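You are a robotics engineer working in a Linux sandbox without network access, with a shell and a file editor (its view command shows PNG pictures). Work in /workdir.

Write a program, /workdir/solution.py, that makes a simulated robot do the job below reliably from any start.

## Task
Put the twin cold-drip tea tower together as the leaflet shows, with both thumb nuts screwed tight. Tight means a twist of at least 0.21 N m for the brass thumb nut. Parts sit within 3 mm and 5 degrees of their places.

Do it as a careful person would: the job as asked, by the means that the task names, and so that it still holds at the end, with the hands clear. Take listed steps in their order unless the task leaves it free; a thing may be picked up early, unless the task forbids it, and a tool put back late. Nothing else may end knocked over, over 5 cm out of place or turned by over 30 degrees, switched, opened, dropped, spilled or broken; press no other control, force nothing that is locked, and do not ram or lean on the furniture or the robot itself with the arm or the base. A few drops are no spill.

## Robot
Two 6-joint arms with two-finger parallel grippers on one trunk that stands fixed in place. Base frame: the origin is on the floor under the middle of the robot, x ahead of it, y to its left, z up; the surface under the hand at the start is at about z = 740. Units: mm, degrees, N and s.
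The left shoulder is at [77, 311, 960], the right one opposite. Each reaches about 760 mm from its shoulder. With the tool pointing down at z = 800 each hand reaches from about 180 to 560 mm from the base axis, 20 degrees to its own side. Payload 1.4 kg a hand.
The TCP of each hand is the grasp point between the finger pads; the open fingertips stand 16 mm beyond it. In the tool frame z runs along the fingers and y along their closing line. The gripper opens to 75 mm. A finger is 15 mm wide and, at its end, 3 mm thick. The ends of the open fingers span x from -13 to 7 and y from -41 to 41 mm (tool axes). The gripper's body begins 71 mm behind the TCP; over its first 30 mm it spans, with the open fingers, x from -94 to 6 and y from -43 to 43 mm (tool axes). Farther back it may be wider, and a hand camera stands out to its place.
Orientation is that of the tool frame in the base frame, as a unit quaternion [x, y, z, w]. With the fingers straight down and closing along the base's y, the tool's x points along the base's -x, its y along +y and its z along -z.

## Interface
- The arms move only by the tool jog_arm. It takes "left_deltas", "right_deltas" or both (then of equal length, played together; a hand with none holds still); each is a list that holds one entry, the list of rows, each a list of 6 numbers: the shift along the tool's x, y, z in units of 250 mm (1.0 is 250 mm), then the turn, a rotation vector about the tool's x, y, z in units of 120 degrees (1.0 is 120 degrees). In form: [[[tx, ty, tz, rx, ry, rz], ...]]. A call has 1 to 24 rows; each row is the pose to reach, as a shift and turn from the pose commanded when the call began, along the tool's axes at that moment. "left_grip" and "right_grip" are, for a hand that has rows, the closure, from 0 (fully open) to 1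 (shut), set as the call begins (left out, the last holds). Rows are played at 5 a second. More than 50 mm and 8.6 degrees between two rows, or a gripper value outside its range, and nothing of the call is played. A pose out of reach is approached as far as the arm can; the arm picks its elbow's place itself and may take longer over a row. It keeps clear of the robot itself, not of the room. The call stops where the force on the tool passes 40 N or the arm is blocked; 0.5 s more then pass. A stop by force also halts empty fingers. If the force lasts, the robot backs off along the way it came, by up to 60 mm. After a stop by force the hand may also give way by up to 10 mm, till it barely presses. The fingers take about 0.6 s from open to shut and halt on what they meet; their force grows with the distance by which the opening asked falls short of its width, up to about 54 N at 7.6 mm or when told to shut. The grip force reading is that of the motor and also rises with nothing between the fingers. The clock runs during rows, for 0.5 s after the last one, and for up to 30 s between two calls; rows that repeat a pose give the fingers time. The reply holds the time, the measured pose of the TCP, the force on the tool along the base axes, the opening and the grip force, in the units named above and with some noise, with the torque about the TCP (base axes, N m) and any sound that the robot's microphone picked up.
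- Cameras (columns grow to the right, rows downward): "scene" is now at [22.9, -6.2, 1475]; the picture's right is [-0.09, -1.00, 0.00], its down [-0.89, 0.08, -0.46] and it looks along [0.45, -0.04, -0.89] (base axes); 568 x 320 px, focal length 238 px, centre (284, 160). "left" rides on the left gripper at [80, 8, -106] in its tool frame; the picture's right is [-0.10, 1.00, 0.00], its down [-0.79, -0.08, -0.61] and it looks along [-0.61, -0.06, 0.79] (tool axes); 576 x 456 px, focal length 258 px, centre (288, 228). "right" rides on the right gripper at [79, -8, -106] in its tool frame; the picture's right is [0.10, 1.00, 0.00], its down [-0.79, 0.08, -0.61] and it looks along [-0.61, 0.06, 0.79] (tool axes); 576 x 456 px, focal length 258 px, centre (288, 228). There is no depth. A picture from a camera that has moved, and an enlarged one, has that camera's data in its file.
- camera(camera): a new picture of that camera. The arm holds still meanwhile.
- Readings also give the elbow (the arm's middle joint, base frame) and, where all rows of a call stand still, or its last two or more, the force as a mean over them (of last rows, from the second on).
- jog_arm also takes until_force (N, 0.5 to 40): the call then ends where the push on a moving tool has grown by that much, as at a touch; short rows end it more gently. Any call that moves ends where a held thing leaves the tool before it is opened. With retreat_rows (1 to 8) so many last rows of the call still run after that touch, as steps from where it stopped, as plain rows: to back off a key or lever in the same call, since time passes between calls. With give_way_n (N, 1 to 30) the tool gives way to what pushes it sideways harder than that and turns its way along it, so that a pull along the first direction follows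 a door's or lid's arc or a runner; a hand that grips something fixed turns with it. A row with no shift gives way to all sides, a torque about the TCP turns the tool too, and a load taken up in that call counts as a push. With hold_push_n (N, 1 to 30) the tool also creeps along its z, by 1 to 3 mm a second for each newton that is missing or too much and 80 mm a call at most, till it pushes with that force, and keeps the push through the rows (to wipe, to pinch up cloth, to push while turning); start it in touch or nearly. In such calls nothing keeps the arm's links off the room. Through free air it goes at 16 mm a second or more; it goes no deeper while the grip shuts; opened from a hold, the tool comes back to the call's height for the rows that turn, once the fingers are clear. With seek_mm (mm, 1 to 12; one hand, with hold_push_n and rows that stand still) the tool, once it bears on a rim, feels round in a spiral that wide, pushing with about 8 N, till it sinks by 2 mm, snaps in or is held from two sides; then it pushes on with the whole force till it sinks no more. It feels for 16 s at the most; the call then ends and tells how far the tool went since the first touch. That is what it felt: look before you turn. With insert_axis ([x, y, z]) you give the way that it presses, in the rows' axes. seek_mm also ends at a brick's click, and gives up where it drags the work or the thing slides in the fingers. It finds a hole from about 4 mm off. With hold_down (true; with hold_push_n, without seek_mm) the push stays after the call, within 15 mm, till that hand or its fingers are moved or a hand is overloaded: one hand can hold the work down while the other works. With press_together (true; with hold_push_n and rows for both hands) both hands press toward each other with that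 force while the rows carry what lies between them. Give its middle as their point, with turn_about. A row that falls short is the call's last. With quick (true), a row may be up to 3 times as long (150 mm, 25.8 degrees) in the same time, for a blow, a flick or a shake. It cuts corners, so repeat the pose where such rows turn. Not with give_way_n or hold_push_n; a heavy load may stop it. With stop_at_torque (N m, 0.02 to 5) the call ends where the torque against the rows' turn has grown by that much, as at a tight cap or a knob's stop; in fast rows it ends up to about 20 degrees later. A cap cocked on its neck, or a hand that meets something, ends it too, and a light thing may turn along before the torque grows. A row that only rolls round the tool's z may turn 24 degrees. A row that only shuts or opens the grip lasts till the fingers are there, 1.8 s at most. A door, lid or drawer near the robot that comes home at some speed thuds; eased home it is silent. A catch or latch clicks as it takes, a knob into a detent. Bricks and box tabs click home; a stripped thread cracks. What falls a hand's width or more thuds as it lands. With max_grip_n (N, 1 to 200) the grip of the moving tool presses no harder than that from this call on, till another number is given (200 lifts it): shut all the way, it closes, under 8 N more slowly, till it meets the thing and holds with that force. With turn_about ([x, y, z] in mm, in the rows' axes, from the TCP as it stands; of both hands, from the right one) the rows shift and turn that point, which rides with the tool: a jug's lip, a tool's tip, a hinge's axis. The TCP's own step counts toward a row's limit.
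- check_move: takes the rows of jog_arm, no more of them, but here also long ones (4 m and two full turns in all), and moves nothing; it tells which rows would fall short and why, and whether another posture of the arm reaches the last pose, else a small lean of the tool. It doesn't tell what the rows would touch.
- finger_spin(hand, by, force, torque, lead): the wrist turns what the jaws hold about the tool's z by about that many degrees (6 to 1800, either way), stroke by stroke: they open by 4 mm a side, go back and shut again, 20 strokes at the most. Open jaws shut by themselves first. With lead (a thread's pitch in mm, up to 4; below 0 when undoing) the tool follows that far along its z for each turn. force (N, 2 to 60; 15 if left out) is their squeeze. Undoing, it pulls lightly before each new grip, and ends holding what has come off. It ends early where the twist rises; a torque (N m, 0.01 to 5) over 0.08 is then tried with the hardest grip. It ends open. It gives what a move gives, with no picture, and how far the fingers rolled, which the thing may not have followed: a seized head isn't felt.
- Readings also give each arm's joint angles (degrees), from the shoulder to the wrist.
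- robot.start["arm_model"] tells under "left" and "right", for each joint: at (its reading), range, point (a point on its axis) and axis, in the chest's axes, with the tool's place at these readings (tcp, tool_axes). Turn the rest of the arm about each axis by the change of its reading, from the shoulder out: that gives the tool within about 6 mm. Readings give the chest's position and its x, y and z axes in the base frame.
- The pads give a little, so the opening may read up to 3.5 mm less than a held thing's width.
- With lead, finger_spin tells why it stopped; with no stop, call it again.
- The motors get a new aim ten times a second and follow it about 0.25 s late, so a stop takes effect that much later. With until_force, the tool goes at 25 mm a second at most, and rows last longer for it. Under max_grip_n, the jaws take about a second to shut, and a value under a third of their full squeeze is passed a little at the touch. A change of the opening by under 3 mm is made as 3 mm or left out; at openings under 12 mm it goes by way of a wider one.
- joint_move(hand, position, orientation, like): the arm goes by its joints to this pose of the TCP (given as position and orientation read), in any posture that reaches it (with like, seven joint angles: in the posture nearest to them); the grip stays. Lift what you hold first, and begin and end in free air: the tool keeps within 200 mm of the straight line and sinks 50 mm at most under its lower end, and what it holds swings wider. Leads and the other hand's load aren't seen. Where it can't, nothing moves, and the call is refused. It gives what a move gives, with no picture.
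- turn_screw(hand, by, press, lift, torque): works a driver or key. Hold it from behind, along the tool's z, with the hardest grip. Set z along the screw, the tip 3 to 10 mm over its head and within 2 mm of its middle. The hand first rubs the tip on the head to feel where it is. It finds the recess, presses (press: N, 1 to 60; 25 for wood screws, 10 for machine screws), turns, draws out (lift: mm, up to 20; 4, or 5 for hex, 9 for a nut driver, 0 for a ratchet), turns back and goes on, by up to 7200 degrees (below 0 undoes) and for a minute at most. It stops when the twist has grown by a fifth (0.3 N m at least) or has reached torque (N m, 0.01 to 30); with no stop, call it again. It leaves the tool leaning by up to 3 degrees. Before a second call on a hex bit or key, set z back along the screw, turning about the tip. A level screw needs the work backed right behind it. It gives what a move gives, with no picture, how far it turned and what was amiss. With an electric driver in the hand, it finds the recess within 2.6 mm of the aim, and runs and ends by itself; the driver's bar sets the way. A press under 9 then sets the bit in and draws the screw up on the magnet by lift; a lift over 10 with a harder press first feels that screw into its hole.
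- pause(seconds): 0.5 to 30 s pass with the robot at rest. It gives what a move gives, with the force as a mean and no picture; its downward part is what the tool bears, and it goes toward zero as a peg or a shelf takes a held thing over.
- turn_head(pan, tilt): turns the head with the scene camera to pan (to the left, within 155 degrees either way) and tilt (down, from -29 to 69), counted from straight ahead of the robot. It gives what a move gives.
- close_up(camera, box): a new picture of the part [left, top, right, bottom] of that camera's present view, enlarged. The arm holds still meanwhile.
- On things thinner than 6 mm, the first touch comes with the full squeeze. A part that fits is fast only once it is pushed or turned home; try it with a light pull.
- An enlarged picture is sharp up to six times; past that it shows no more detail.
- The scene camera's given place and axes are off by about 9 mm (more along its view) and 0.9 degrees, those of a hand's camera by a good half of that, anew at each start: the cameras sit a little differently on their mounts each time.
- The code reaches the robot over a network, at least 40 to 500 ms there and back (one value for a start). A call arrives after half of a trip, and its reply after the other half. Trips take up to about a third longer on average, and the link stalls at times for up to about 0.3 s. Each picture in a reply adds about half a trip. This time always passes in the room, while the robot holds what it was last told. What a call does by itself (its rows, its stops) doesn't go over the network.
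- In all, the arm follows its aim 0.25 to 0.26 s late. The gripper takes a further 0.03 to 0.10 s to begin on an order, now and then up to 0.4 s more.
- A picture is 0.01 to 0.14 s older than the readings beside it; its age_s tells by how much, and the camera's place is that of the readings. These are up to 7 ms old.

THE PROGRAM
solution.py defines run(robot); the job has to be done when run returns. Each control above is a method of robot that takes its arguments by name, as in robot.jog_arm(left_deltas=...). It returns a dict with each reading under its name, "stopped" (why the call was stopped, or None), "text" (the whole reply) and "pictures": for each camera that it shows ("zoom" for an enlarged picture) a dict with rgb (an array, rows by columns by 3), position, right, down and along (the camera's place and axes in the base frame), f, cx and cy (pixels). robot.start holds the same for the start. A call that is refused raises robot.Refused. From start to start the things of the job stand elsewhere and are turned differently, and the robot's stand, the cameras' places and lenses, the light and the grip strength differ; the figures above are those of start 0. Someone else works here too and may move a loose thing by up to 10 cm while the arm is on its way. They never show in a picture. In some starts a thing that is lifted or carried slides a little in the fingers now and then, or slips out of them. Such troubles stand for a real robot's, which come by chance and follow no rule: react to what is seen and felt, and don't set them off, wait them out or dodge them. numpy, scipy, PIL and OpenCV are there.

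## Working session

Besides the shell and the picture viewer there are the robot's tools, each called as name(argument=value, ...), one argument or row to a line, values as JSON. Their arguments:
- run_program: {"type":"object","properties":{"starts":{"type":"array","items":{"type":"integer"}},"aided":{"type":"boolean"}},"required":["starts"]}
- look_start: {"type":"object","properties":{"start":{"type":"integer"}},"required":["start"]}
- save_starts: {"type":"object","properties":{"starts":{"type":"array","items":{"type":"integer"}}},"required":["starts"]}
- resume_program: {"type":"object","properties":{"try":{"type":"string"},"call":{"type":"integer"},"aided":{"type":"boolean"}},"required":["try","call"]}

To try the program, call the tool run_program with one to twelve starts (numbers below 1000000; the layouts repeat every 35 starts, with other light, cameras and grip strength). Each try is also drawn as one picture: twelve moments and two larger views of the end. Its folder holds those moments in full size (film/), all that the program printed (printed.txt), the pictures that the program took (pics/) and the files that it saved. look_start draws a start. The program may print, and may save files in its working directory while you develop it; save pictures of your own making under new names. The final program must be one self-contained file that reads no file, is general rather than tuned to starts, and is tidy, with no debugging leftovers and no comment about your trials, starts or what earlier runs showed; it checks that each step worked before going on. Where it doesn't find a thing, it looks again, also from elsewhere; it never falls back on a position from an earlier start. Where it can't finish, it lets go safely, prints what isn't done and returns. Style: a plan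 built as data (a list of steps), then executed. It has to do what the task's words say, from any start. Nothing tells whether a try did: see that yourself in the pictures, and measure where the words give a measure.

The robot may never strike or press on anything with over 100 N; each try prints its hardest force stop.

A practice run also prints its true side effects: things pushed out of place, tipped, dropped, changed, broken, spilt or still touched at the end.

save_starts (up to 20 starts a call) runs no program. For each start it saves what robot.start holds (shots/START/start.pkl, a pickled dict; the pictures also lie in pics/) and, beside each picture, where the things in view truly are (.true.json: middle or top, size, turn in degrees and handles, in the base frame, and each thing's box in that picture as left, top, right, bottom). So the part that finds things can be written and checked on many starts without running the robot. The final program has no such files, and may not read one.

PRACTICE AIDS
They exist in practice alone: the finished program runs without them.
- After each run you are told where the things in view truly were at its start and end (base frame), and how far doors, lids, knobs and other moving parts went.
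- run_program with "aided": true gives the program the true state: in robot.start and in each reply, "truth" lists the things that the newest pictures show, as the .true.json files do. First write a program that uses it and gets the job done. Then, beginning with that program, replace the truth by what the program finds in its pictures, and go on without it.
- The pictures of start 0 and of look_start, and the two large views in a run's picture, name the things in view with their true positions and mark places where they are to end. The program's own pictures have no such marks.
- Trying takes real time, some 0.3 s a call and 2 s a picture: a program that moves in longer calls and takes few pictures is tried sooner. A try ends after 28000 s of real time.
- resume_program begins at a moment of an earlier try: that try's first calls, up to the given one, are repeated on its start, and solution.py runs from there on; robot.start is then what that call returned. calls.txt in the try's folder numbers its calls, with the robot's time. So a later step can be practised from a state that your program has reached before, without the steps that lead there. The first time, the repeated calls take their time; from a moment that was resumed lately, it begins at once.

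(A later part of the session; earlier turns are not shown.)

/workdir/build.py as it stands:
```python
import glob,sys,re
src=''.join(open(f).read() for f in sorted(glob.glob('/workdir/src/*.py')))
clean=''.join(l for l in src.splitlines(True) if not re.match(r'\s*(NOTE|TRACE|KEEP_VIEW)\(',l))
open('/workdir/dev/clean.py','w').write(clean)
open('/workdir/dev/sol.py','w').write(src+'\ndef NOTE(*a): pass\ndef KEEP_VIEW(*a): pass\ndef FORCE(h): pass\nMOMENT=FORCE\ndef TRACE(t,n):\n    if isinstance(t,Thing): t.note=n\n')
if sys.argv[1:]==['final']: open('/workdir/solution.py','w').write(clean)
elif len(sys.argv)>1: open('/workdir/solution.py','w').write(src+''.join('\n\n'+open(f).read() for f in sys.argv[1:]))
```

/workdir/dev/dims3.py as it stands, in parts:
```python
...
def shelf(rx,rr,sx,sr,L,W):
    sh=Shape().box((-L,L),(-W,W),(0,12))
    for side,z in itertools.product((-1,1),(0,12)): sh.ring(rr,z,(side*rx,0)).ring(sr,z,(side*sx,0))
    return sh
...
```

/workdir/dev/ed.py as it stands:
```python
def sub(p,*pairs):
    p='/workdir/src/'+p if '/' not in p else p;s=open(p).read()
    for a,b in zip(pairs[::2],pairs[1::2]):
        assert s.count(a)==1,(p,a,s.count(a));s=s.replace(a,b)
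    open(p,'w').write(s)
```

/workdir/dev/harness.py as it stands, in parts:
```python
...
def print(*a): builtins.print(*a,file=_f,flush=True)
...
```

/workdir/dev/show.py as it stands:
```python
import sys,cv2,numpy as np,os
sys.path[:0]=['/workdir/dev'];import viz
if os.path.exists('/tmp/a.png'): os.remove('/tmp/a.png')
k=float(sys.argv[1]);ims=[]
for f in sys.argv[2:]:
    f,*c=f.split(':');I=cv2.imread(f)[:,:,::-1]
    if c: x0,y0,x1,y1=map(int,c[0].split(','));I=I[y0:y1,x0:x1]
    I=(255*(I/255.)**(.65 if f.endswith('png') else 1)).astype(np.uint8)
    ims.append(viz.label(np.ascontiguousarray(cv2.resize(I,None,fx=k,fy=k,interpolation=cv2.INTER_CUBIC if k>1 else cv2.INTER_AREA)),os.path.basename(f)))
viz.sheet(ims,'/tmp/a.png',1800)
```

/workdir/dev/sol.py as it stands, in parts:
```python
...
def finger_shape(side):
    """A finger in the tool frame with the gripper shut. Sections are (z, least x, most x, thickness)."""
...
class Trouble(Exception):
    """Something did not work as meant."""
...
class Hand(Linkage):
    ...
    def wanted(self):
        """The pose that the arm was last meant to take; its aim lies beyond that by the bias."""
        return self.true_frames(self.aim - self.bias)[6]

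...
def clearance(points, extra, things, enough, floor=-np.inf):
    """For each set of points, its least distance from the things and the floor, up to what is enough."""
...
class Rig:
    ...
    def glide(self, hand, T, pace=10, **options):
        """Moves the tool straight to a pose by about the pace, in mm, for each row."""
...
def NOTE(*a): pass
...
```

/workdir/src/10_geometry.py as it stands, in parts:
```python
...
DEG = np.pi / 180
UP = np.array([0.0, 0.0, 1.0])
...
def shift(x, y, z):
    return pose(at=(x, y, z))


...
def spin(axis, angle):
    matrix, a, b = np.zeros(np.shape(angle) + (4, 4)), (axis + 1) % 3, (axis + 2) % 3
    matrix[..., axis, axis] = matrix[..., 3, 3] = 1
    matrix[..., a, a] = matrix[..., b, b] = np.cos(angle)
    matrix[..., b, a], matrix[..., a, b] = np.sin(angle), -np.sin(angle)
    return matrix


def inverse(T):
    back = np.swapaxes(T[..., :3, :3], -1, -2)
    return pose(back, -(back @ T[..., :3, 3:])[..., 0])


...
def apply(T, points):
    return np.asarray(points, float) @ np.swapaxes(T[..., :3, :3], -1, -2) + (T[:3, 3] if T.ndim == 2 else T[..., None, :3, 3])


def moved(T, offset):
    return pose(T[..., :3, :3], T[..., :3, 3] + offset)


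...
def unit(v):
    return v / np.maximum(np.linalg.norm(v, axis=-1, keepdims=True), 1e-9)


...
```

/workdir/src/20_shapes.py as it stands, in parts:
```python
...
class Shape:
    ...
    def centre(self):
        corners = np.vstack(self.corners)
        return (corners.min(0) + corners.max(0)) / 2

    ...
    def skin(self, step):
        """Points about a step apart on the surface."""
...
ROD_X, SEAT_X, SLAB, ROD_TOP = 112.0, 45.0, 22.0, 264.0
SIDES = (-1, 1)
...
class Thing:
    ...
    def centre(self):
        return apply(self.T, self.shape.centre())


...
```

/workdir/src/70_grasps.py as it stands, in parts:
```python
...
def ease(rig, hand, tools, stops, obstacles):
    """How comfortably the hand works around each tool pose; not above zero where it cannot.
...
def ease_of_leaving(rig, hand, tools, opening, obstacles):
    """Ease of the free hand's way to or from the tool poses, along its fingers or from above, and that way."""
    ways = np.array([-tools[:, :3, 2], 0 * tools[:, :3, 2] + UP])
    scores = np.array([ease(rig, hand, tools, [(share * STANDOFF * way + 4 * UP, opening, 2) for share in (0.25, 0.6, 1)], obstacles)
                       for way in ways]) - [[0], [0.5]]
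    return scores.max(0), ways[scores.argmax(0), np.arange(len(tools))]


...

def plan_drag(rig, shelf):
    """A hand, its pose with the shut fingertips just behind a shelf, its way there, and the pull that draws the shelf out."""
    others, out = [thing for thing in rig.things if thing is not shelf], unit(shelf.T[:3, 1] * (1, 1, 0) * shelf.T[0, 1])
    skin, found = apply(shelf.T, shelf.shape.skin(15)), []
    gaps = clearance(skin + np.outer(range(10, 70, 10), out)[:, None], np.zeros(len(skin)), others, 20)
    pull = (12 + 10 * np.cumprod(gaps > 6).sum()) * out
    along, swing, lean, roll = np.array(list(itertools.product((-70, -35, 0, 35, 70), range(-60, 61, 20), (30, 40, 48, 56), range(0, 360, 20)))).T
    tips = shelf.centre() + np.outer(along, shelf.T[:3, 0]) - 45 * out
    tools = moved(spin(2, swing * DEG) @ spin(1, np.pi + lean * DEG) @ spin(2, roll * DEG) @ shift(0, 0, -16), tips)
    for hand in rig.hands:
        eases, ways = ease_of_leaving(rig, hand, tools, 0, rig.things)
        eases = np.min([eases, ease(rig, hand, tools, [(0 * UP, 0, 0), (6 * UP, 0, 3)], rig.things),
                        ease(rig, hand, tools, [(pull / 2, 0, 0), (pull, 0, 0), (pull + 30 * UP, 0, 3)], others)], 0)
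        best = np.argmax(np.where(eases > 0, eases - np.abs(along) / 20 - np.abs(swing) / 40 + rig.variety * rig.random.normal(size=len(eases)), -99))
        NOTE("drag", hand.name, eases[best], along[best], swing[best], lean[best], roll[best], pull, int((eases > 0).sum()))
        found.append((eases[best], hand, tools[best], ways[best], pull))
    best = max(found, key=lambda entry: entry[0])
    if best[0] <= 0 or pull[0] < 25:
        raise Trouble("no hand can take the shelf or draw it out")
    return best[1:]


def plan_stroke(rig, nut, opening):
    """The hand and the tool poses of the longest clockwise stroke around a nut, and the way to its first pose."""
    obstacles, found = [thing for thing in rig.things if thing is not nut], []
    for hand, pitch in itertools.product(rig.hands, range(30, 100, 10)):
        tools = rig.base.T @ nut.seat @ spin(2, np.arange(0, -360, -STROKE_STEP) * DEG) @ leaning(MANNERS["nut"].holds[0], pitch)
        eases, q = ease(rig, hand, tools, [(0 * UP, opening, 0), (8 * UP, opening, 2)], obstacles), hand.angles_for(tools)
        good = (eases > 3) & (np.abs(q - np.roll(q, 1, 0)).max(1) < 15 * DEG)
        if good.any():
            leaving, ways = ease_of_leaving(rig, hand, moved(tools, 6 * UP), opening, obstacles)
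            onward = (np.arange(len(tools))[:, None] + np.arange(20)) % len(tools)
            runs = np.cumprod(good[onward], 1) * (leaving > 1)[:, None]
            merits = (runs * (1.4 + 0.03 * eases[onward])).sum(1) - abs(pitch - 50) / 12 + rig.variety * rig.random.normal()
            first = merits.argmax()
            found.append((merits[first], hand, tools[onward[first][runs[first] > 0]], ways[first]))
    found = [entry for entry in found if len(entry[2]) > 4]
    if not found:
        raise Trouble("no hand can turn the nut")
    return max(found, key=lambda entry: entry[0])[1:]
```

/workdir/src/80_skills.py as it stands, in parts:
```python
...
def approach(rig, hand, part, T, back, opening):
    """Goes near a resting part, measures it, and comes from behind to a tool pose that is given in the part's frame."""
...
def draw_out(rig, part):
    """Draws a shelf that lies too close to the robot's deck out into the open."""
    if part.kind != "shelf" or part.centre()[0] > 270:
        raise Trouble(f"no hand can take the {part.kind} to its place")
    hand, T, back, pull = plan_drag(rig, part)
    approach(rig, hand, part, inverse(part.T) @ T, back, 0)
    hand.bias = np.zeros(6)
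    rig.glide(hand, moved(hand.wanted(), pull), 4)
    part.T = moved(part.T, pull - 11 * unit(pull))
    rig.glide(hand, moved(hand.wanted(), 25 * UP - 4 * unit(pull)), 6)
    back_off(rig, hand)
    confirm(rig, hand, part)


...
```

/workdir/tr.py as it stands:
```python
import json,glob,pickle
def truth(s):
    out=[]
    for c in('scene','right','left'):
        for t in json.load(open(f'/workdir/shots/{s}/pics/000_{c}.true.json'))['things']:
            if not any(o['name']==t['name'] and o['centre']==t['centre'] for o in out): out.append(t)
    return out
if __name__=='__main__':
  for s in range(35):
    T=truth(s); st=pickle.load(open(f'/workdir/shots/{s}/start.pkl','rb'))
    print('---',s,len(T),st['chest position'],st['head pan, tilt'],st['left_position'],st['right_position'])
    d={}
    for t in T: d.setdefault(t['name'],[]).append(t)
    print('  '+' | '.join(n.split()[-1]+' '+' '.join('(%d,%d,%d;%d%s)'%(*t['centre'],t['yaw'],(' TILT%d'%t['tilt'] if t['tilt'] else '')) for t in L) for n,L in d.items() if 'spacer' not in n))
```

```bash
cd /workdir && cat src/20_shapes.py; cat dev/t_plan.py
```

```text
# ---------------------------------------------------------------------------- shapes

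FACES = 14


def padded(planes):
    return np.vstack([planes, np.repeat(planes[-1:], FACES - len(planes), 0)])


class Shape:
    """Visible edges (circles, sides of cones, straight lines) and convex solids of a rigid thing."""

    def __init__(self):
        self.rings, self.walls, self.lines = np.zeros((0, 4)), np.zeros((0, 6)), np.zeros((0, 2, 3))
        self.planes, self.corners, self.see_through = np.zeros((0, FACES, 4)), [], 0.6

    def ring(self, radius, z, at=(0, 0)):
        self.rings = np.vstack([self.rings, [*at, z, radius]])
        return self

    def line(self, a, b):
        self.lines = np.vstack([self.lines, [[a, b]]])
        return self

    def solid(self, planes, corners):
        self.planes = np.vstack([self.planes, [padded(planes)]])
        self.corners.append(np.array(corners, float))
        return self

    def lathe(self, outline, rings=(), at=(0, 0)):
        """A turned body; outline and rings are (radius, height) pairs."""
        around = np.arange(12) * np.pi / 6
        c, s = np.cos(around), np.sin(around)
        for (r0, z0), (r1, z1) in zip(outline, outline[1:]):
            if z1 > z0:
                self.walls = np.vstack([self.walls, [*at, z0, r0, z1, r1]])
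                slope = (r1 - r0) / (z1 - z0)
                sides = np.c_[c, s, -slope + 0 * c, slope * z0 - 0.98 * r0 - c * at[0] - s * at[1]]
                corners = [np.c_[at[0] + r * c, at[1] + r * s, z + 0 * c] for r, z in ((r0, z0), (r1, z1))]
                self.solid(np.vstack([sides / np.hypot(1, slope), [[0, 0, -1, z0], [0, 0, 1, -z1]]]), np.vstack(corners))
        for radius, z in rings:
            self.ring(radius, z, at)
        return self

    def lined(self, radius, low, high, wall):
        """Adds the inner face of a transparent wall."""
        self.walls, self.see_through = np.vstack([self.walls, [0, 0, low, radius - wall, high, radius - wall]]), wall + 0.6
        return self.ring(radius - wall, high)

    def join(self, shape, T):
        """Adds another shape that stands upright at a pose."""
        x, y, z = apply(T, shape.centre()) - shape.centre()
        for ring in shape.rings:
            self.rings = np.vstack([self.rings, [*apply(T, ring[:3]), ring[3]]])
        for wall in shape.walls:
            self.walls = np.vstack([self.walls, wall + (x, y, z, 0, z, 0)])
        self.lines = np.vstack([self.lines, apply(T, shape.lines)])
        self.planes = np.vstack([self.planes, grown(shape.planes_at(T), self.see_through - shape.see_through)])
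        self.corners += [apply(T, corners) for corners in shape.corners]
        return self

    def hull(self, corners):
        return self.solid(np.unique(ConvexHull(corners).equations.round(4), axis=0), corners)

    def box(self, xs, ys, zs, edges=True):
        corners = np.array(list(itertools.product(xs, ys, zs)), float)
        for a, b in itertools.combinations(corners, 2):
            if edges and (a != b).sum() == 1:
                self.line(a, b)
        return self.hull(corners)

    @functools.cache
    def centre(self):
        corners = np.vstack(self.corners)
        return (corners.min(0) + corners.max(0)) / 2

    @functools.cache
    def core(self):
        """Points well inside the bulkiest solid."""
        corners = max(self.corners, key=lambda c: ConvexHull(c).volume)
        shares = np.random.default_rng(0).dirichlet(np.full(len(corners), 2 / len(corners)), 30)
        return 0.9 * shares @ corners + 0.1 * corners.mean(0)

    @functools.cache
    def skin(self, step):
        """Points about a step apart on the surface."""
        points = list(self.corners)
        for corners in self.corners:
            for triangle in corners[ConvexHull(corners).simplices]:
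                n = int(2 * np.linalg.norm(np.ptp(triangle, axis=0)) / step) + 1
                i, j = np.tril_indices(n + 1)
                points.append(np.c_[n - i, j, i - j] @ triangle / n)
        points = np.vstack(points)
        return points[distinct(points, 0.8 * step, len(points))]

    def planes_at(self, T):
        return self.planes @ inverse(T)

    def contour(self, eye, step):
        """Points about a step apart on the edges as seen from eye, their tangents and edge numbers."""
        points, tangents = [], []
        segments = list(self.lines)
        for x, y, z0, r0, z1, r1 in self.walls:
            radius_at_eye = r0 + (r1 - r0) * (eye[2] - z0) / (z1 - z0)
            cosine = radius_at_eye / max(np.hypot(eye[0] - x, eye[1] - y), 1e-6)
            if abs(cosine) < 0.97:
                for a in np.arctan2(eye[1] - y, eye[0] - x) + np.arccos(cosine) * np.array([-1, 1]):
                    segments.append(np.array([[x + r * np.cos(a), y + r * np.sin(a), z] for r, z in ((r0, z0), (r1, z1))]))
        for a, b in segments:
            count = int(min(np.linalg.norm(b - a) / step, 40))
            points.append(a + (b - a) * ((np.arange(count) + 1) / (count + 1))[:, None])
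            tangents.append(np.tile(unit(b - a), (count, 1)))
        for x, y, z, radius in self.rings:
            a = np.linspace(0, 2 * np.pi, int(np.clip(2 * np.pi * radius / step, 8, 48)), endpoint=False)
            points.append(np.c_[x + radius * np.cos(a), y + radius * np.sin(a), z + 0 * a])
            tangents.append(np.c_[-np.sin(a), np.cos(a), 0 * a])
        edges = np.repeat(np.arange(len(points)), [len(p) for p in points])
        return np.vstack(points), np.vstack(tangents), edges


def hidden(points, eye, planes):
    """Which points lie behind one of the convex solids, seen from eye."""
    if not len(planes) or not len(points):
        return np.zeros(len(points), bool)
    if len(points) > 2000:
        return np.concatenate([hidden(chunk, eye, planes) for chunk in np.array_split(points, len(points) // 1000)])
    at_eye = (planes[..., :3] @ eye + planes[..., 3]).astype(np.float32)
    at_point = (planes[..., :3] @ points.T + planes[..., 3:]).astype(np.float32)
    near = ~((at_eye > 0) & (at_point.min(2) > 0)).any(1)
    at_eye, at_point = at_eye[near][..., None], at_point[near]
    rise = at_eye - at_point
    crossing = -at_point / np.where(np.abs(rise) < 1e-6, 1e-6, rise)
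    enters = np.where(rise <= -1e-6, crossing, 0).max(1)
    leaves = np.where(rise > -1e-6, crossing, 1).min(1)
    return (np.maximum(enters, 0) < np.minimum(leaves, 1)).any(0)


def grown(planes, margin):
    return planes - np.array([0, 0, 0, margin])


ROD_X, SEAT_X, SLAB, ROD_TOP = 112.0, 45.0, 22.0, 264.0
SIDES = (-1, 1)


def base_shape():
    shape = Shape().box((-135, 135), (-55, 55), (0, SLAB))
    for side in SIDES:
        shape.lathe([(3.95, SLAB), (3.95, 160), (3.95, 240), (3.7, 262), (3.1, ROD_TOP)], [(3.0, ROD_TOP)], (side * ROD_X, 0))
        shape.ring(26.7, SLAB, (side * SEAT_X, 0))
    return shape


def shelf_shape():
    shape = Shape().box((-130, 130), (-28, 28), (0, 12))
    for side, z in itertools.product(SIDES, (0, 12)):
        shape.ring(4.8, z, (side * ROD_X, 0)).ring(12, z, (side * SEAT_X, 0))
    return shape


def vessel_shape(radius, height, wall):
    outline = [(7.8, 0), (10.9, 5), (10.9, 20), (radius - 1.8, 20), (radius, 22), (radius, height)]
    return Shape().lathe(outline, [(7.8, 0), (radius - 1.8, 20), (radius, height)]).lined(radius, 26, height, wall)


def caddy_shape():
    shape = Shape().box((-125, 125), (-25, 85), (0, 8)).box((-125, 125), (35, 85), (8, 80))
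    for x in (-90, -30, 30, 90):
        shape.box((x - 6, x + 6), (-6, 6), (8, 25), edges=False)
    return shape


def leaflet_shape():
    corners = [(-212, 2, 3), (212, 2, 3), (212, 155, 265), (-212, 155, 265)]
    shape = Shape().hull(np.array(corners + [(-212, 175, 0), (212, 175, 0)], float))
    for k in range(4):
        shape.line(corners[k - 1], corners[k])
    return shape


SHAPES = {
    "base": base_shape(),
    "shelf": shelf_shape(),
    "spacer": Shape().lathe([(11.92, 0), (11.92, 100)], [(11.92, 0), (11.92, 100), (5.9, 0), (5.9, 100)]),
    "flask": Shape().lathe([(25.2, 0), (29, 9), (29, 50), (20, 70), (21, 79)], [(25.2, 0), (21, 79), (17.9, 79)]),
    "chamber": vessel_shape(23, 72, 3),
    "tank": vessel_shape(28, 92, 2),
    "filter": Shape().lathe([(18.5, 1.4), (18.5, 5), (2, 5), (2, 52), (6.45, 52), (6.45, 66.5), (5, 68)],
                            [(18.5, 1.4), (18.5, 5), (6.45, 52), (5, 68)]),
    "lid": Shape().lathe([(24.5, 0), (24.5, 6.5), (28.5, 6.5), (28.5, 19)], [(28.5, 6.5), (28.5, 19), (5.4, 19)]),
    "nut": Shape().lathe([(14.7, 0), (14.7, 16)], [(14.7, 0), (14.7, 16), (4.1, 0), (4.1, 16)]),
    "needle": Shape().lathe([(2, 0), (2, 77), (8.8, 77), (8.8, 93), (7.3, 95)], [(8.8, 77), (7.3, 95)]),
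    "caddy": caddy_shape(),
    "rack": Shape().box((-148, 148), (-35, 35), (0, 28)),
    "leaflet": leaflet_shape(),
}
# The things that are not round, and the headings in degrees at which they are looked for.
BULKY = {"base": (0, 180), "shelf": (0, 180), "rack": (0, 180), "caddy": (-180, 0), "leaflet": (-130, -50)}


class Thing:
    """Something at a pose. Once it belongs to the tower, its seat is its proper pose on the base."""

    def __init__(self, shape, T, kind=None):
        self.shape, self.T, self.kind, self.seat = shape, T, kind, None

    def planes(self):
        return self.shape.planes_at(self.T)

    def corners(self):
        return apply(self.T, np.vstack(self.shape.corners))

    def centre(self):
        return apply(self.T, self.shape.centre())


def standing(T):
    return T[2, 2] > np.cos(12 * DEG)


def planes_of(things):
    return np.vstack([np.zeros((0, FACES, 4))] + [thing.planes() for thing in things])
# dry run of the planner on surveyed rigs
from off import *
def pitch(T): return np.degrees(np.arctan2(np.hypot(*T[:2,2]),-T[2,2]))*np.sign(-T[2,0])
from tr import truth
def world(s):
    st=pickle.load(open(f'/workdir/shots/{s}/start.pkl','rb'))
    class R: start=st
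    rig=Rig(R);out=[]
    for t in truth(s):
        k=t['name'].split()[-1]
        if k=='needle': continue
        if t['tilt']==0 or k=='shelf': out.append(Thing(SHAPES[k],shift(*t['centre'][:2],t['centre'][2]-t['size'][2]/2)@spin(2,t['yaw']*DEG),k))
    sp=[t for t in out if t.kind=='spacer'];C=pose(sp[0].T[:3,:3],np.mean([t.T[:3,3] for t in sp],0)-8*UP)
    out+=[Thing(SHAPES['caddy'],C,'caddy')]+[Thing(SHAPES[k],C@shift(*p),k) for k,*p in CADDY_PLACES if k!='spacer']
    rig.things=out;rig.base=b=[t for t in out if t.kind=='base'][0];b.seat=np.eye(4);b.T=b.T@spin(2,np.pi*(b.T[0,0]>0))
    old=[Thing(t.shape,t.T) for t in out]
    class M: bare_around=lambda p:clearance((p*(1,1,0)+(TABLE+15)*UP).reshape(-1,1,3),np.zeros(1),old,60).reshape(p.shape[:-1])
    rig.map=M
    return rig

def shuffle(rig,seed):
    # a new layout: small parts thrown anew among the big ones, big ones jittered
    rng=np.random.default_rng(seed);cad=caddy_of(rig);load=[t for t in rig.loose() if in_caddy(cad,t)];shelves=[t for t in rig.things if t.kind=='shelf']
    small=[t for t in movable(rig) if t.kind!='shelf'];groups=[[rig.base],[cad]+load,shelves]+[[t] for t in rig.things if t.kind=='rack']+[[t] for t in small]
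    placed=[t for t in rig.things if t.kind=='leaflet']
    for g in groups:
        for k in range(3000):
            c=g[0].centre()*(1,1,0);big=g[0].kind in BULKY;w=min(1,30/(k+1)) if g[0] is rig.base else 1
            to=c+rng.normal(size=3)*(25,40,0)*w*(1+k/300) if big else np.array([rng.uniform(200,560),rng.uniform(-480,480),0])
            M=shift(*to)@spin(2,rng.normal()*10*DEG)@shift(*-c)
            if not big and min(np.hypot(to[0]-60,abs(to[1])-300),999)>560: continue
            P=np.vstack([apply(M@t.T,t.shape.skin(15)) for t in g])
            if P[:,0].min()>150 and (not placed or clearance(P[None],np.zeros(len(P)),placed,40)[0]>22): break
        for t in g: t.T=M@t.T
        placed+=g
    old=[Thing(t.shape,t.T) for t in rig.things if t.kind in BULKY and t.kind!='shelf']+[Thing(Shape().box((-125,125),(-62,62),(0,30)),pose(shelves[0].T[:3,:3],np.mean([t.T[:3,3]*(1,1,0) for t in shelves],0)+TABLE*UP))]
    class M: bare_around=lambda p:np.minimum(clearance((p*(1,1,0)+(TABLE+15)*UP).reshape(-1,1,3),np.zeros(1),old,60).reshape(p.shape[:-1]),np.minimum(p[...,0]-180,530-np.abs(p[...,1])))
    rig.map=M
def dry(rig):
    o=[]
    for h in rig.hands: h.q=h.aim=PARKED
    rig.travel=rig.look=lambda *a,**k:None
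    def tk(rig,p,g):
        h=g.hand;h.held=p;p.T=g.source@g.pick@inverse(g.place);h.grip=inverse(g.place)
        o.append('%s%s:%s%d%s/%.0f'%(p.kind[:2],'~'*(not standing(g.source)),h.name[0],round(pitch(g.place)),'@%d'%round(abs(g.place[0,3]),-1) if p.kind=='shelf' else '',g.ease))
    def pd(rig,h,T): h.held.T=T;h.held=None;o[-1]=o[-1].upper()+'>(%d,%d)'%tuple(T[:2,3])
    def lg(rig,h): h.held=None
    def cs(rig,v,p,st): p.seat=shift(st.x,0,st.z);return True
    def do(rig,p):
        if p.kind!='shelf' or p.centre()[0]>270: raise Trouble('nohand')
        h,_,_,pull=plan_drag(rig,p);p.T=moved(p.T,pull-11*unit(pull));o.append('DRAG')
    sol.take,sol.put_down,sol.let_go,sol.check_seat,sol.draw_out=tk,pd,lg,cs,do
    sol.raise_hand=sol.follow_tower=sol.enter=sol.bring_home=lambda *a:1
    sol.NOTE=lambda *a:a[0]=='blocker' and o.append('BLOCKER')
    bring_forward(rig,None)
    for st in PLAN[2:]:
        seat=shift(st.x,0,st.z);T=rig.base.T@seat
        if st.action is screw_tight:
            n=built(rig,'nut',st);n.seat=seat;n.T=T
            try: h,tools,w=plan_stroke(rig,n,NUT_OPENING);o.append('S:%s%d/%d'%(h.name[0],pitch(tools[0]),STROKE_STEP*(len(tools)-1)))
            except Trouble: o.append('S:XXXX')
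            continue
        try: fit_part(rig,st)
        except Trouble as t:
            c=[t for t in rig.loose() if t.kind==st.kind];o.append(st.kind[:2]+(':XXXX%s'%[p.centre()[:2].astype(int).tolist() for p in c] if c else ':none'))
            p=c[0] if c else Thing(SHAPES[st.kind],T,st.kind);rig.things+=[p]*(not c);p.T=T;p.seat=seat
    return o
def load(run):
    if '.' in run: rig=world(int(run.split('.')[0]));shuffle(rig,int(run.replace('.','')));return rig
    return world(int(run)) if run.isdigit() else rig_of(sorted(glob.glob(run+'/ck_*'))[0])
if __name__=='__main__':
  for run in sys.argv[1:]:
    rig=load(run);t0=time.time();o=dry(rig)
    if not os.environ.get('ALL'): o=[w for w in o if w!=w.lower() and not (w[:2]=='S:' and 'X' not in w) or w.endswith(('/0','/1','/2'))]
    print(run[-12:],int(run.split('start')[-1].split('.')[0])%35,rig.base.T[:2,3].astype(int),round(heading(rig.base.T)/DEG),' '.join(o),'%.0fs'%(time.time()-t0),flush=True)
```

```bash
cd /workdir && ls shots | tr '\n' ' '; cat dev/layouts.txt; export OPENBLAS_NUM_THREADS=1; python3 build.py; cd dev; python3 - <<'E'
from tr import truth
for s in (2,13,4,16,19,23,29):
    print(s)
    for t in truth(s):
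        k=t['name'].split()[-1]
        if k in('shelf','base','caddy','rack') or t['centre'][0]<300: print('  ',t['name'],t['centre'],t['yaw'],t['tilt'])
E
```

```text
0 1 10 11 12 13 14 15 16 17 18 19 2 20 21 22 23 24 25 26 27 28 29 3 30 31 32 33 34 4 5 6 7 8 9 runs/028_start105 runs/028_start107 runs/028_start108 runs/028_start109 runs/028_start110 runs/028_start111 runs/028_start112 runs/028_start113 runs/028_start114 runs/028_start115 runs/028_start116 runs/029_start117 runs/029_start118 runs/029_start119 runs/029_start120 runs/029_start121 runs/029_start122 runs/029_start123 runs/029_start124 runs/029_start125 runs/029_start126 runs/029_start127 runs/029_start128 runs/030_start141 runs/030_start145 runs/030_start164 runs/032_start166 runs/032_start167 runs/030_start168 runs/030_start169 runs/030_start173
2
   slate tower base [368.0, -29.0, 872.0] 55.0 0
   walnut shelf [192.0, 308.0, 758.0] -91.0 0
   walnut shelf [282.0, 306.0, 758.0] -91.0 0
   glass flask [279.0, -241.0, 779.0] -101.0 0
   steel filter [202.0, -215.0, 774.0] -171.0 0
   walnut lid [192.0, -341.0, 749.0] 24.0 0
13
   slate tower base [321.0, -54.0, 872.0] -39.0 0
   walnut shelf [189.0, 239.0, 758.0] -84.0 0
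   walnut shelf [278.0, 249.0, 758.0] -84.0 0
   steel filter [183.0, -269.0, 774.0] 70.0 0
   walnut lid [245.0, -516.0, 749.0] -27.0 0
   glass flask [242.0, -383.0, 779.0] -137.0 0
4
   slate tower base [460.0, 27.0, 872.0] 75.0 0
   walnut shelf [200.0, 314.0, 758.0] -84.0 0
   walnut shelf [337.0, 415.0, 752.0] 85.0 13
   amber leaf chamber [213.0, -219.0, 776.0] -74.0 0
   steel filter [230.0, -323.0, 774.0] -66.0 0
   glass flask [207.0, -46.0, 779.0] 163.0 0
16
   slate tower base [355.0, -81.0, 872.0] -84.0 0
   walnut shelf [215.0, 213.0, 758.0] -91.0 0
   walnut shelf [305.0, 211.0, 758.0] -91.0 0
   glass flask [225.0, -68.0, 779.0] -30.0 0
   blue water tank [295.0, -543.0, 786.0] 26.0 0
   amber leaf chamber [291.0, -430.0, 776.0] 21.0 0
   steel filter [186.0, -250.0, 774.0] -64.0 0
19
   slate tower base [440.0, -42.0, 872.0] -25.0 0
   walnut shelf [207.0, 211.0, 758.0] -90.0 0
   walnut shelf [297.0, 211.0, 758.0] -90.0 0
   glass flask [298.0, -289.0, 779.0] 45.0 0
   walnut lid [238.0, -491.0, 749.0] -72.0 0
   steel filter [221.0, -387.0, 774.0] -121.0 0
23
   slate tower base [445.0, 65.0, 872.0] -162.0 0
   walnut shelf [221.0, 86.0, 746.0] 93.0 0
   walnut shelf [344.0, 368.0, 758.0] -78.0 0
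   walnut lid [248.0, -372.0, 749.0] -103.0 0
   glass flask [246.0, -256.0, 779.0] -172.0 0
29
   slate tower base [341.0, -84.0, 872.0] -1.0 0
   walnut shelf [218.0, 147.0, 758.0] -91.0 0
   walnut shelf [308.0, 145.0, 758.0] -91.0 0
   steel filter [263.0, -215.0, 774.0] -162.0 0
```

```bash
cd /workdir && ls shots/2/pics shots/13/pics; python3 dev/show.py 2 shots/2/pics/*scene.png shots/13/pics/*scene.png
```

```text
shots/13/pics:
000_left.json
000_left.png
000_left.true.json
000_right.json
000_right.png
000_right.true.json
000_scene.json
000_scene.png
000_scene.true.json

shots/2/pics:
000_left.json
000_left.png
000_left.true.json
000_right.json
000_right.png
000_right.true.json
000_scene.json
000_scene.png
000_scene.true.json
```

View /tmp/a.png

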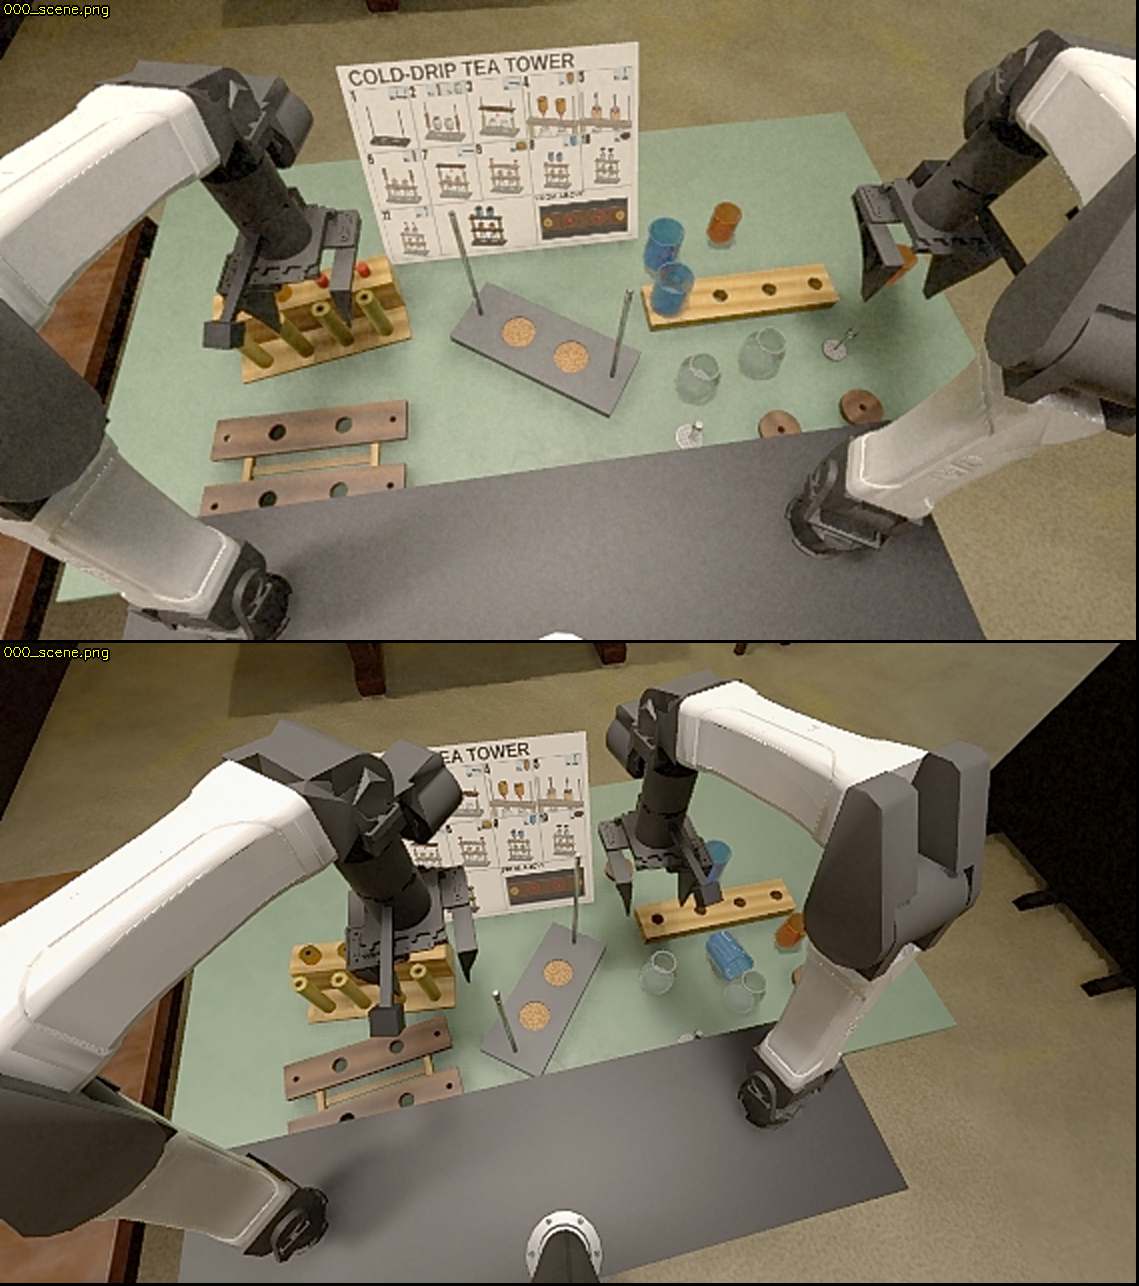

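```bash
cd /workdir && export OPENBLAS_NUM_THREADS=1 && cp -r src old/src_g && cat src/10_geometry.py | head -80 && python3 - <<'E'
import sys,re
sys.path[:0]=['dev']
from ed import sub
s=open('src/70_grasps.py').read()
a=s.index('def plan_drag');b=s.index('def plan_stroke')
new='''def hook_poses(out):
    """Tool poses that put the shut fingertips into a hole at the origin, and how steeply each would ride out of it in a pull."""
    swing, lean, roll = np.array(list(itertools.product(range(-90, 91, 30), range(0, 41, 8), range(0, 360, 20)))).T * DEG
    tools = spin(2, swing) @ spin(1, np.pi + lean) @ spin(2, roll) @ shift(3, 0, -9)
    tips = apply(tools, np.vstack([finger_shape(side).skin(2) for side in SIDES]))
    fitting = (np.hypot(tips[..., 0], tips[..., 1]) * (tips[..., 2] < 0)).max(1) < 11
    return tools[fitting], (out @ tools[fitting, :3, :3] @ [(0, -0.5), (0, 0), (-1, -0.87)]).max(1)


def plan_drag(rig, shelf):
    """A hand, its pose in a hole of a shelf, its way there, the pull that draws the shelf out, and the shelf's pose after it."""
    others, out = [thing for thing in rig.things if thing is not shelf], unit(shelf.T[:3, 1] * (1, 1, 0) * shelf.T[0, 1])
    (hooks, ramps), skin, found = hook_poses(out), shelf.shape.skin(15), []
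    for hand, arm, length in itertools.product(rig.hands, np.outer(SIDES, SEAT_X * shelf.T[:3, 0]), (32, 46, 60)):
        tools, pull, pivot = moved(hooks, shelf.centre() + arm + 6 * UP), length * out, shelf.centre() - 2 * arm
        turns = np.linspace(0.3, 1, 3) * np.arctan2(np.cross(arm, pull - 5 * out)[2], 3 * SEAT_X ** 2)
        poses = moved(spin(2, turns) @ moved(shelf.T, -pivot), pivot)
        if clearance(apply(poses, skin), np.zeros(len(skin)), others, 20).min() > 4:
            eases, ways = ease_of_leaving(rig, hand, tools, 0, rig.things)
            eases = np.minimum(eases, ease(rig, hand, tools, [(0 * UP, 0, 0), (6 * UP, 0, 3), (pull / 2, 0, 0), (pull + 30 * UP, 0, 3)], others))
            merits = eases - 12 * np.maximum(ramps, 0.2) + 0.15 * length - 0.3 * arm[0] + rig.variety * rig.random.normal(size=len(eases))
            found += [(merits[k], hand, tools[k], ways[k], pull, poses[-1]) for k in np.flatnonzero(eases > 0)]
            NOTE("drag", hand.name, arm, length, int((eases > 0).sum()), len(eases), *[v[np.where(eases > 0, merits, -99).argmax()] for v in (eases, ramps, merits)])
    if not found:
        raise Trouble("no hand can take the shelf or draw it out")
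    return max(found, key=lambda entry: entry[0])[1:]


'''
open('src/70_grasps.py','w').write(s[:a]+new+s[b:])
sub('80_skills.py','''    hand, T, back, pull = plan_drag(rig, part)
    approach(rig, hand, part, inverse(part.T) @ T, back, 0)
    hand.bias = np.zeros(6)
    rig.glide(hand, moved(hand.wanted(), pull), 4)
    part.T = moved(part.T, pull - 11 * unit(pull))
    rig.glide(hand, moved(hand.wanted(), 25 * UP - 4 * unit(pull)), 6)
''','''    hand, T, back, pull, after = plan_drag(rig, part)
    approach(rig, hand, part, inverse(part.T) @ T, back, 0)
    hand.bias = np.zeros(6)
    rig.glide(hand, moved(hand.wanted(), pull), 4)
    part.T = after
    rig.glide(hand, moved(hand.wanted(), 25 * back - 4 * unit(pull)), 5)
''')
s=open('dev/t_plan.py').read()
s=s.replace("h,_,_,pull=plan_drag(rig,p);p.T=moved(p.T,pull-11*unit(pull));o.append('DRAG')","h,T,_,pull,p.T=plan_drag(rig,p);o.append('DRAG:%s%d'%(h.name[0],np.linalg.norm(pull)))")
s=s.replace("sol.NOTE=lambda *a:a[0]=='blocker' and o.append('BLOCKER')","sol.NOTE=lambda *a:a[0]=='blocker' and o.append('BLOCKER') or a[0]=='drag' and os.environ.get('DRAG') and print(*[np.round(v,2) if not isinstance(v,str) else v for v in a])")
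open('dev/t_plan.py','w').write(s)
E
python3 build.py; cat dev/par.sh; cat dev/layouts.txt | tr ' ' '\n' | awk -F start '{print $0, $2%35}' | egrep ' (2|4|13|16|19|23|29)$'
```

```text
"""Builds the twin cold-drip tea tower.

The program calibrates its cameras and arms against the things on the table, then works through
PLAN. Every part is found by fitting its outline to pictures, fetched along collision-checked
paths, seated while the cameras watch it, and checked before the next step begins.
Lengths are in mm; poses are 4 x 4 matrices in the base frame.
"""
import contextlib
import copy
import functools
import itertools
from typing import Callable, NamedTuple

import cv2
import numpy as np
from scipy.sparse.csgraph import dijkstra
from scipy.spatial import ConvexHull
from scipy.spatial.transform import Rotation

# ---------------------------------------------------------------------------- poses

DEG = np.pi / 180
UP = np.array([0.0, 0.0, 1.0])
TABLE = 740.0


def pose(turn=np.eye(3), at=(0, 0, 0)):
    matrix = np.zeros(np.broadcast_shapes(np.shape(turn)[:-2], np.shape(at)[:-1]) + (4, 4))
    matrix[..., :3, :3], matrix[..., :3, 3], matrix[..., 3, 3] = turn, at, 1
    return matrix


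def shift(x, y, z):
    return pose(at=(x, y, z))


def rotation(vector):
    return cv2.Rodrigues(np.asarray(vector, float))[0]


def spin(axis, angle):
    matrix, a, b = np.zeros(np.shape(angle) + (4, 4)), (axis + 1) % 3, (axis + 2) % 3
    matrix[..., axis, axis] = matrix[..., 3, 3] = 1
    matrix[..., a, a] = matrix[..., b, b] = np.cos(angle)
    matrix[..., b, a], matrix[..., a, b] = np.sin(angle), -np.sin(angle)
    return matrix


def inverse(T):
    back = np.swapaxes(T[..., :3, :3], -1, -2)
    return pose(back, -(back @ T[..., :3, 3:])[..., 0])


def nudge(twist):
    return pose(rotation(twist[3:]), twist[:3])


def twist_of(T):
    return np.r_[T[:3, 3], Rotation.from_matrix(T[:3, :3]).as_rotvec()]


def apply(T, points):
    return np.asarray(points, float) @ np.swapaxes(T[..., :3, :3], -1, -2) + (T[:3, 3] if T.ndim == 2 else T[..., None, :3, 3])


def moved(T, offset):
    return pose(T[..., :3, :3], T[..., :3, 3] + offset)


def blend(A, B, share):
    turn = twist_of(inverse(A) @ B)[3:] * share
    return pose(A[:3, :3] @ rotation(turn), A[:3, 3] + (B[:3, 3] - A[:3, 3]) * share)


def unit(v):
    return v / np.maximum(np.linalg.norm(v, axis=-1, keepdims=True), 1e-9)


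def angle_between(a, b):
    return np.arccos(np.clip(unit(a) @ unit(b), -1, 1))
# par.sh script args... : runs the script on the args in two processes
export OPENBLAS_NUM_THREADS=1; s=$1; shift; printf '%s\n' "$@" | xargs -P2 -n1 python3 $s 2>&1
runs/028_start107 2
runs/028_start109 4
runs/029_start118 13
runs/029_start121 16
runs/029_start124 19
runs/029_start128 23
runs/030_start169 29
```

```bash
cd /workdir && DRAG=1 bash dev/par.sh dev/t_plan.py runs/028_start107 runs/029_start118 runs/028_start109 runs/029_start121 runs/029_start124 runs/029_start128 runs/030_start169
```

```text
drag left [  4.64 -44.76  -0.43] 32 6 392 10.13 0.37 9.09
drag left [  4.64 -44.76  -0.43] 46 6 392 10.13 0.37 11.19
drag left [  4.64 -44.76  -0.43] 60 6 392 10.13 0.37 13.29
drag left [-4.64 44.76  0.43] 32 6 392 10.82 0.46 11.54
drag left [-4.64 44.76  0.43] 46 6 392 10.82 0.46 13.64
drag left [-4.64 44.76  0.43] 60 6 392 10.82 0.46 15.74
drag right [  4.64 -44.76  -0.43] 32 0 392 -47.42 0.0 -46.42
drag right [  4.64 -44.76  -0.43] 46 0 392 -47.42 0.0 -44.32
drag right [  4.64 -44.76  -0.43] 60 0 392 -47.42 0.0 -42.22
drag right [-4.64 44.76  0.43] 32 0 392 -101.0 0.0 -97.21
drag right [-4.64 44.76  0.43] 46 0 392 -101.0 0.0 -95.11
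drag right [-4.64 44.76  0.43] 60 0 392 -101.0 0.0 -93.01
029_start118 13 [317 -53] 141 DRAG:l60 SH:L0@60/9>(320,425) 47s
drag left [ -0.48 -45.    -0.22] 32 6 392 10.7 0.46 10.17
drag left [ -0.48 -45.    -0.22] 46 6 392 10.7 0.46 12.27
drag left [ -0.48 -45.    -0.22] 60 6 392 10.7 0.46 14.37
drag left [ 0.48 45.    0.22] 32 7 392 10.76 0.46 9.87
drag left [ 0.48 45.    0.22] 46 7 392 10.76 0.46 11.97
drag left [ 0.48 45.    0.22] 60 7 392 10.76 0.46 14.07
drag right [ -0.48 -45.    -0.22] 32 0 392 -101.0 0.01 -98.46
drag right [ -0.48 -45.    -0.22] 46 0 392 -101.0 0.01 -96.36
drag right [ -0.48 -45.    -0.22] 60 0 392 -101.0 0.01 -94.26
drag right [ 0.48 45.    0.22] 32 0 392 -101.0 0.01 -98.74
drag right [ 0.48 45.    0.22] 46 0 392 -101.0 0.01 -96.64
drag right [ 0.48 45.    0.22] 60 0 392 -101.0 0.01 -94.54
028_start107 2 [364 -24] -125 DRAG:l60 LI:R-10/12>(595,-400) 47s
drag left [ -1.17 -44.98  -0.16] 32 24 392 10.96 0.24 13.29
drag left [ -1.17 -44.98  -0.16] 46 23 392 10.96 0.24 15.39
drag left [ -1.17 -44.98  -0.16] 60 22 392 10.96 0.24 17.49
drag left [ 1.17 44.98  0.16] 32 41 392 11.0 0.12 13.05
drag left [ 1.17 44.98  0.16] 46 41 392 11.0 0.12 15.15
drag left [ 1.17 44.98  0.16] 60 41 392 11.0 0.12 17.25
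drag right [ -1.17 -44.98  -0.16] 32 9 392 10.33 0.21 12.99
drag right [ -1.17 -44.98  -0.16] 46 6 392 10.33 0.21 15.09
drag right [ -1.17 -44.98  -0.16] 60 4 392 10.33 0.21 17.19
drag right [ 1.17 44.98  0.16] 32 0 392 -101.0 0.01 -98.95
drag right [ 1.17 44.98  0.16] 46 0 392 -101.0 0.01 -96.85
drag right [ 1.17 44.98  0.16] 60 0 392 -101.0 0.01 -94.75
029_start121 16 [354 -82] 96 DRAG:l60 47s
drag left [  4.82 -44.74  -0.24] 32 26 392 10.98 0.25 11.31
drag left [  4.82 -44.74  -0.24] 46 26 392 10.98 0.25 13.41
drag left [  4.82 -44.74  -0.24] 60 26 392 10.98 0.25 15.51
drag left [-4.82 44.74  0.24] 32 20 392 10.81 0.36 12.77
drag left [-4.82 44.74  0.24] 46 20 392 10.81 0.36 14.87
drag left [-4.82 44.74  0.24] 60 20 392 10.81 0.36 16.97
drag right [  4.82 -44.74  -0.24] 32 0 392 -101.0 0.0 -100.05
drag right [  4.82 -44.74  -0.24] 46 0 392 -101.0 0.0 -97.95
drag right [  4.82 -44.74  -0.24] 60 0 392 -101.0 0.0 -95.85
drag right [-4.82 44.74  0.24] 32 0 392 -101.0 0.0 -97.15
drag right [-4.82 44.74  0.24] 46 0 392 -101.0 0.0 -95.05
drag right [-4.82 44.74  0.24] 60 0 392 -101.0 0.0 -92.95
028_start109 4 [461  23] -105 BLOCKER TA:L30/12>(370,175) SH~:L0@0/7>(270,75) sh:r48@60/2 DRAG:l59 SH:L0@0/9>(270,-25) 53s
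drag left [  0.02 -45.    -0.04] 32 12 392 10.87 0.32 11.79
drag left [  0.02 -45.    -0.04] 46 12 392 10.87 0.32 13.89
drag left [  0.02 -45.    -0.04] 60 12 392 10.87 0.32 15.99
drag left [-0.02 45.    0.04] 32 17 392 10.79 0.32 11.72
drag left [-0.02 45.    0.04] 46 17 392 10.79 0.32 13.82
drag left [-0.02 45.    0.04] 60 17 392 10.79 0.32 15.92
drag right [  0.02 -45.    -0.04] 32 4 392 8.98 0.35 9.62
drag right [  0.02 -45.    -0.04] 46 1 392 8.98 0.35 11.72
drag right [  0.02 -45.    -0.04] 60 1 392 8.98 0.35 13.82
drag right [-0.02 45.    0.04] 32 0 392 -101.0 0.0 -98.59
drag right [-0.02 45.    0.04] 46 0 392 -101.0 0.0 -96.49
drag right [-0.02 45.    0.04] 60 0 392 -101.0 0.0 -94.39
029_start124 19 [432 -42] 155 DRAG:l60 SH:L32@50/7>(295,-200) 49s
drag left [  2.08 -44.95   0.67] 32 2 392 2.23 0.12 4.01
drag left [  2.08 -44.95   0.67] 46 0 392 -15.41 0.0 -11.54
drag left [-2.08 44.95 -0.67] 32 12 392 9.9 0.27 12.05
drag left [-2.08 44.95 -0.67] 46 10 392 9.9 0.27 14.15
drag left [-2.08 44.95 -0.67] 60 10 392 9.5 0.34 15.0
drag right [  2.08 -44.95   0.67] 32 3 392 2.83 0.17 4.6
drag right [  2.08 -44.95   0.67] 46 0 392 -39.58 0.0 -35.7
drag right [-2.08 44.95 -0.67] 32 11 392 11.0 0.13 14.02
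drag right [-2.08 44.95 -0.67] 46 7 392 10.97 0.13 16.09
drag right [-2.08 44.95 -0.67] 60 5 392 10.26 0.23 17.17
029_start128 23 [442  60] -162 DRAG:r60 47s
drag left [ -0.78 -44.97  -1.4 ] 32 17 392 10.78 0.24 12.98
drag left [ -0.78 -44.97  -1.4 ] 46 17 392 10.78 0.24 15.08
drag left [ -0.78 -44.97  -1.4 ] 60 17 392 10.78 0.24 17.18
drag left [ 0.78 44.97  1.4 ] 32 26 392 10.77 0.24 12.5
drag left [ 0.78 44.97  1.4 ] 46 26 392 10.77 0.24 14.6
drag left [ 0.78 44.97  1.4 ] 60 26 392 10.77 0.24 16.7
drag right [ -0.78 -44.97  -1.4 ] 32 13 392 11.0 0.24 13.14
drag right [ -0.78 -44.97  -1.4 ] 46 12 392 11.0 0.24 15.24
drag right [ -0.78 -44.97  -1.4 ] 60 11 392 11.0 0.24 17.34
drag right [ 0.78 44.97  1.4 ] 32 4 392 9.95 0.28 11.19
drag right [ 0.78 44.97  1.4 ] 46 4 392 8.68 0.27 12.07
drag right [ 0.78 44.97  1.4 ] 60 3 392 8.68 0.27 14.17
030_start169 29 [333 -82] 179 DRAG:r60 52s
```

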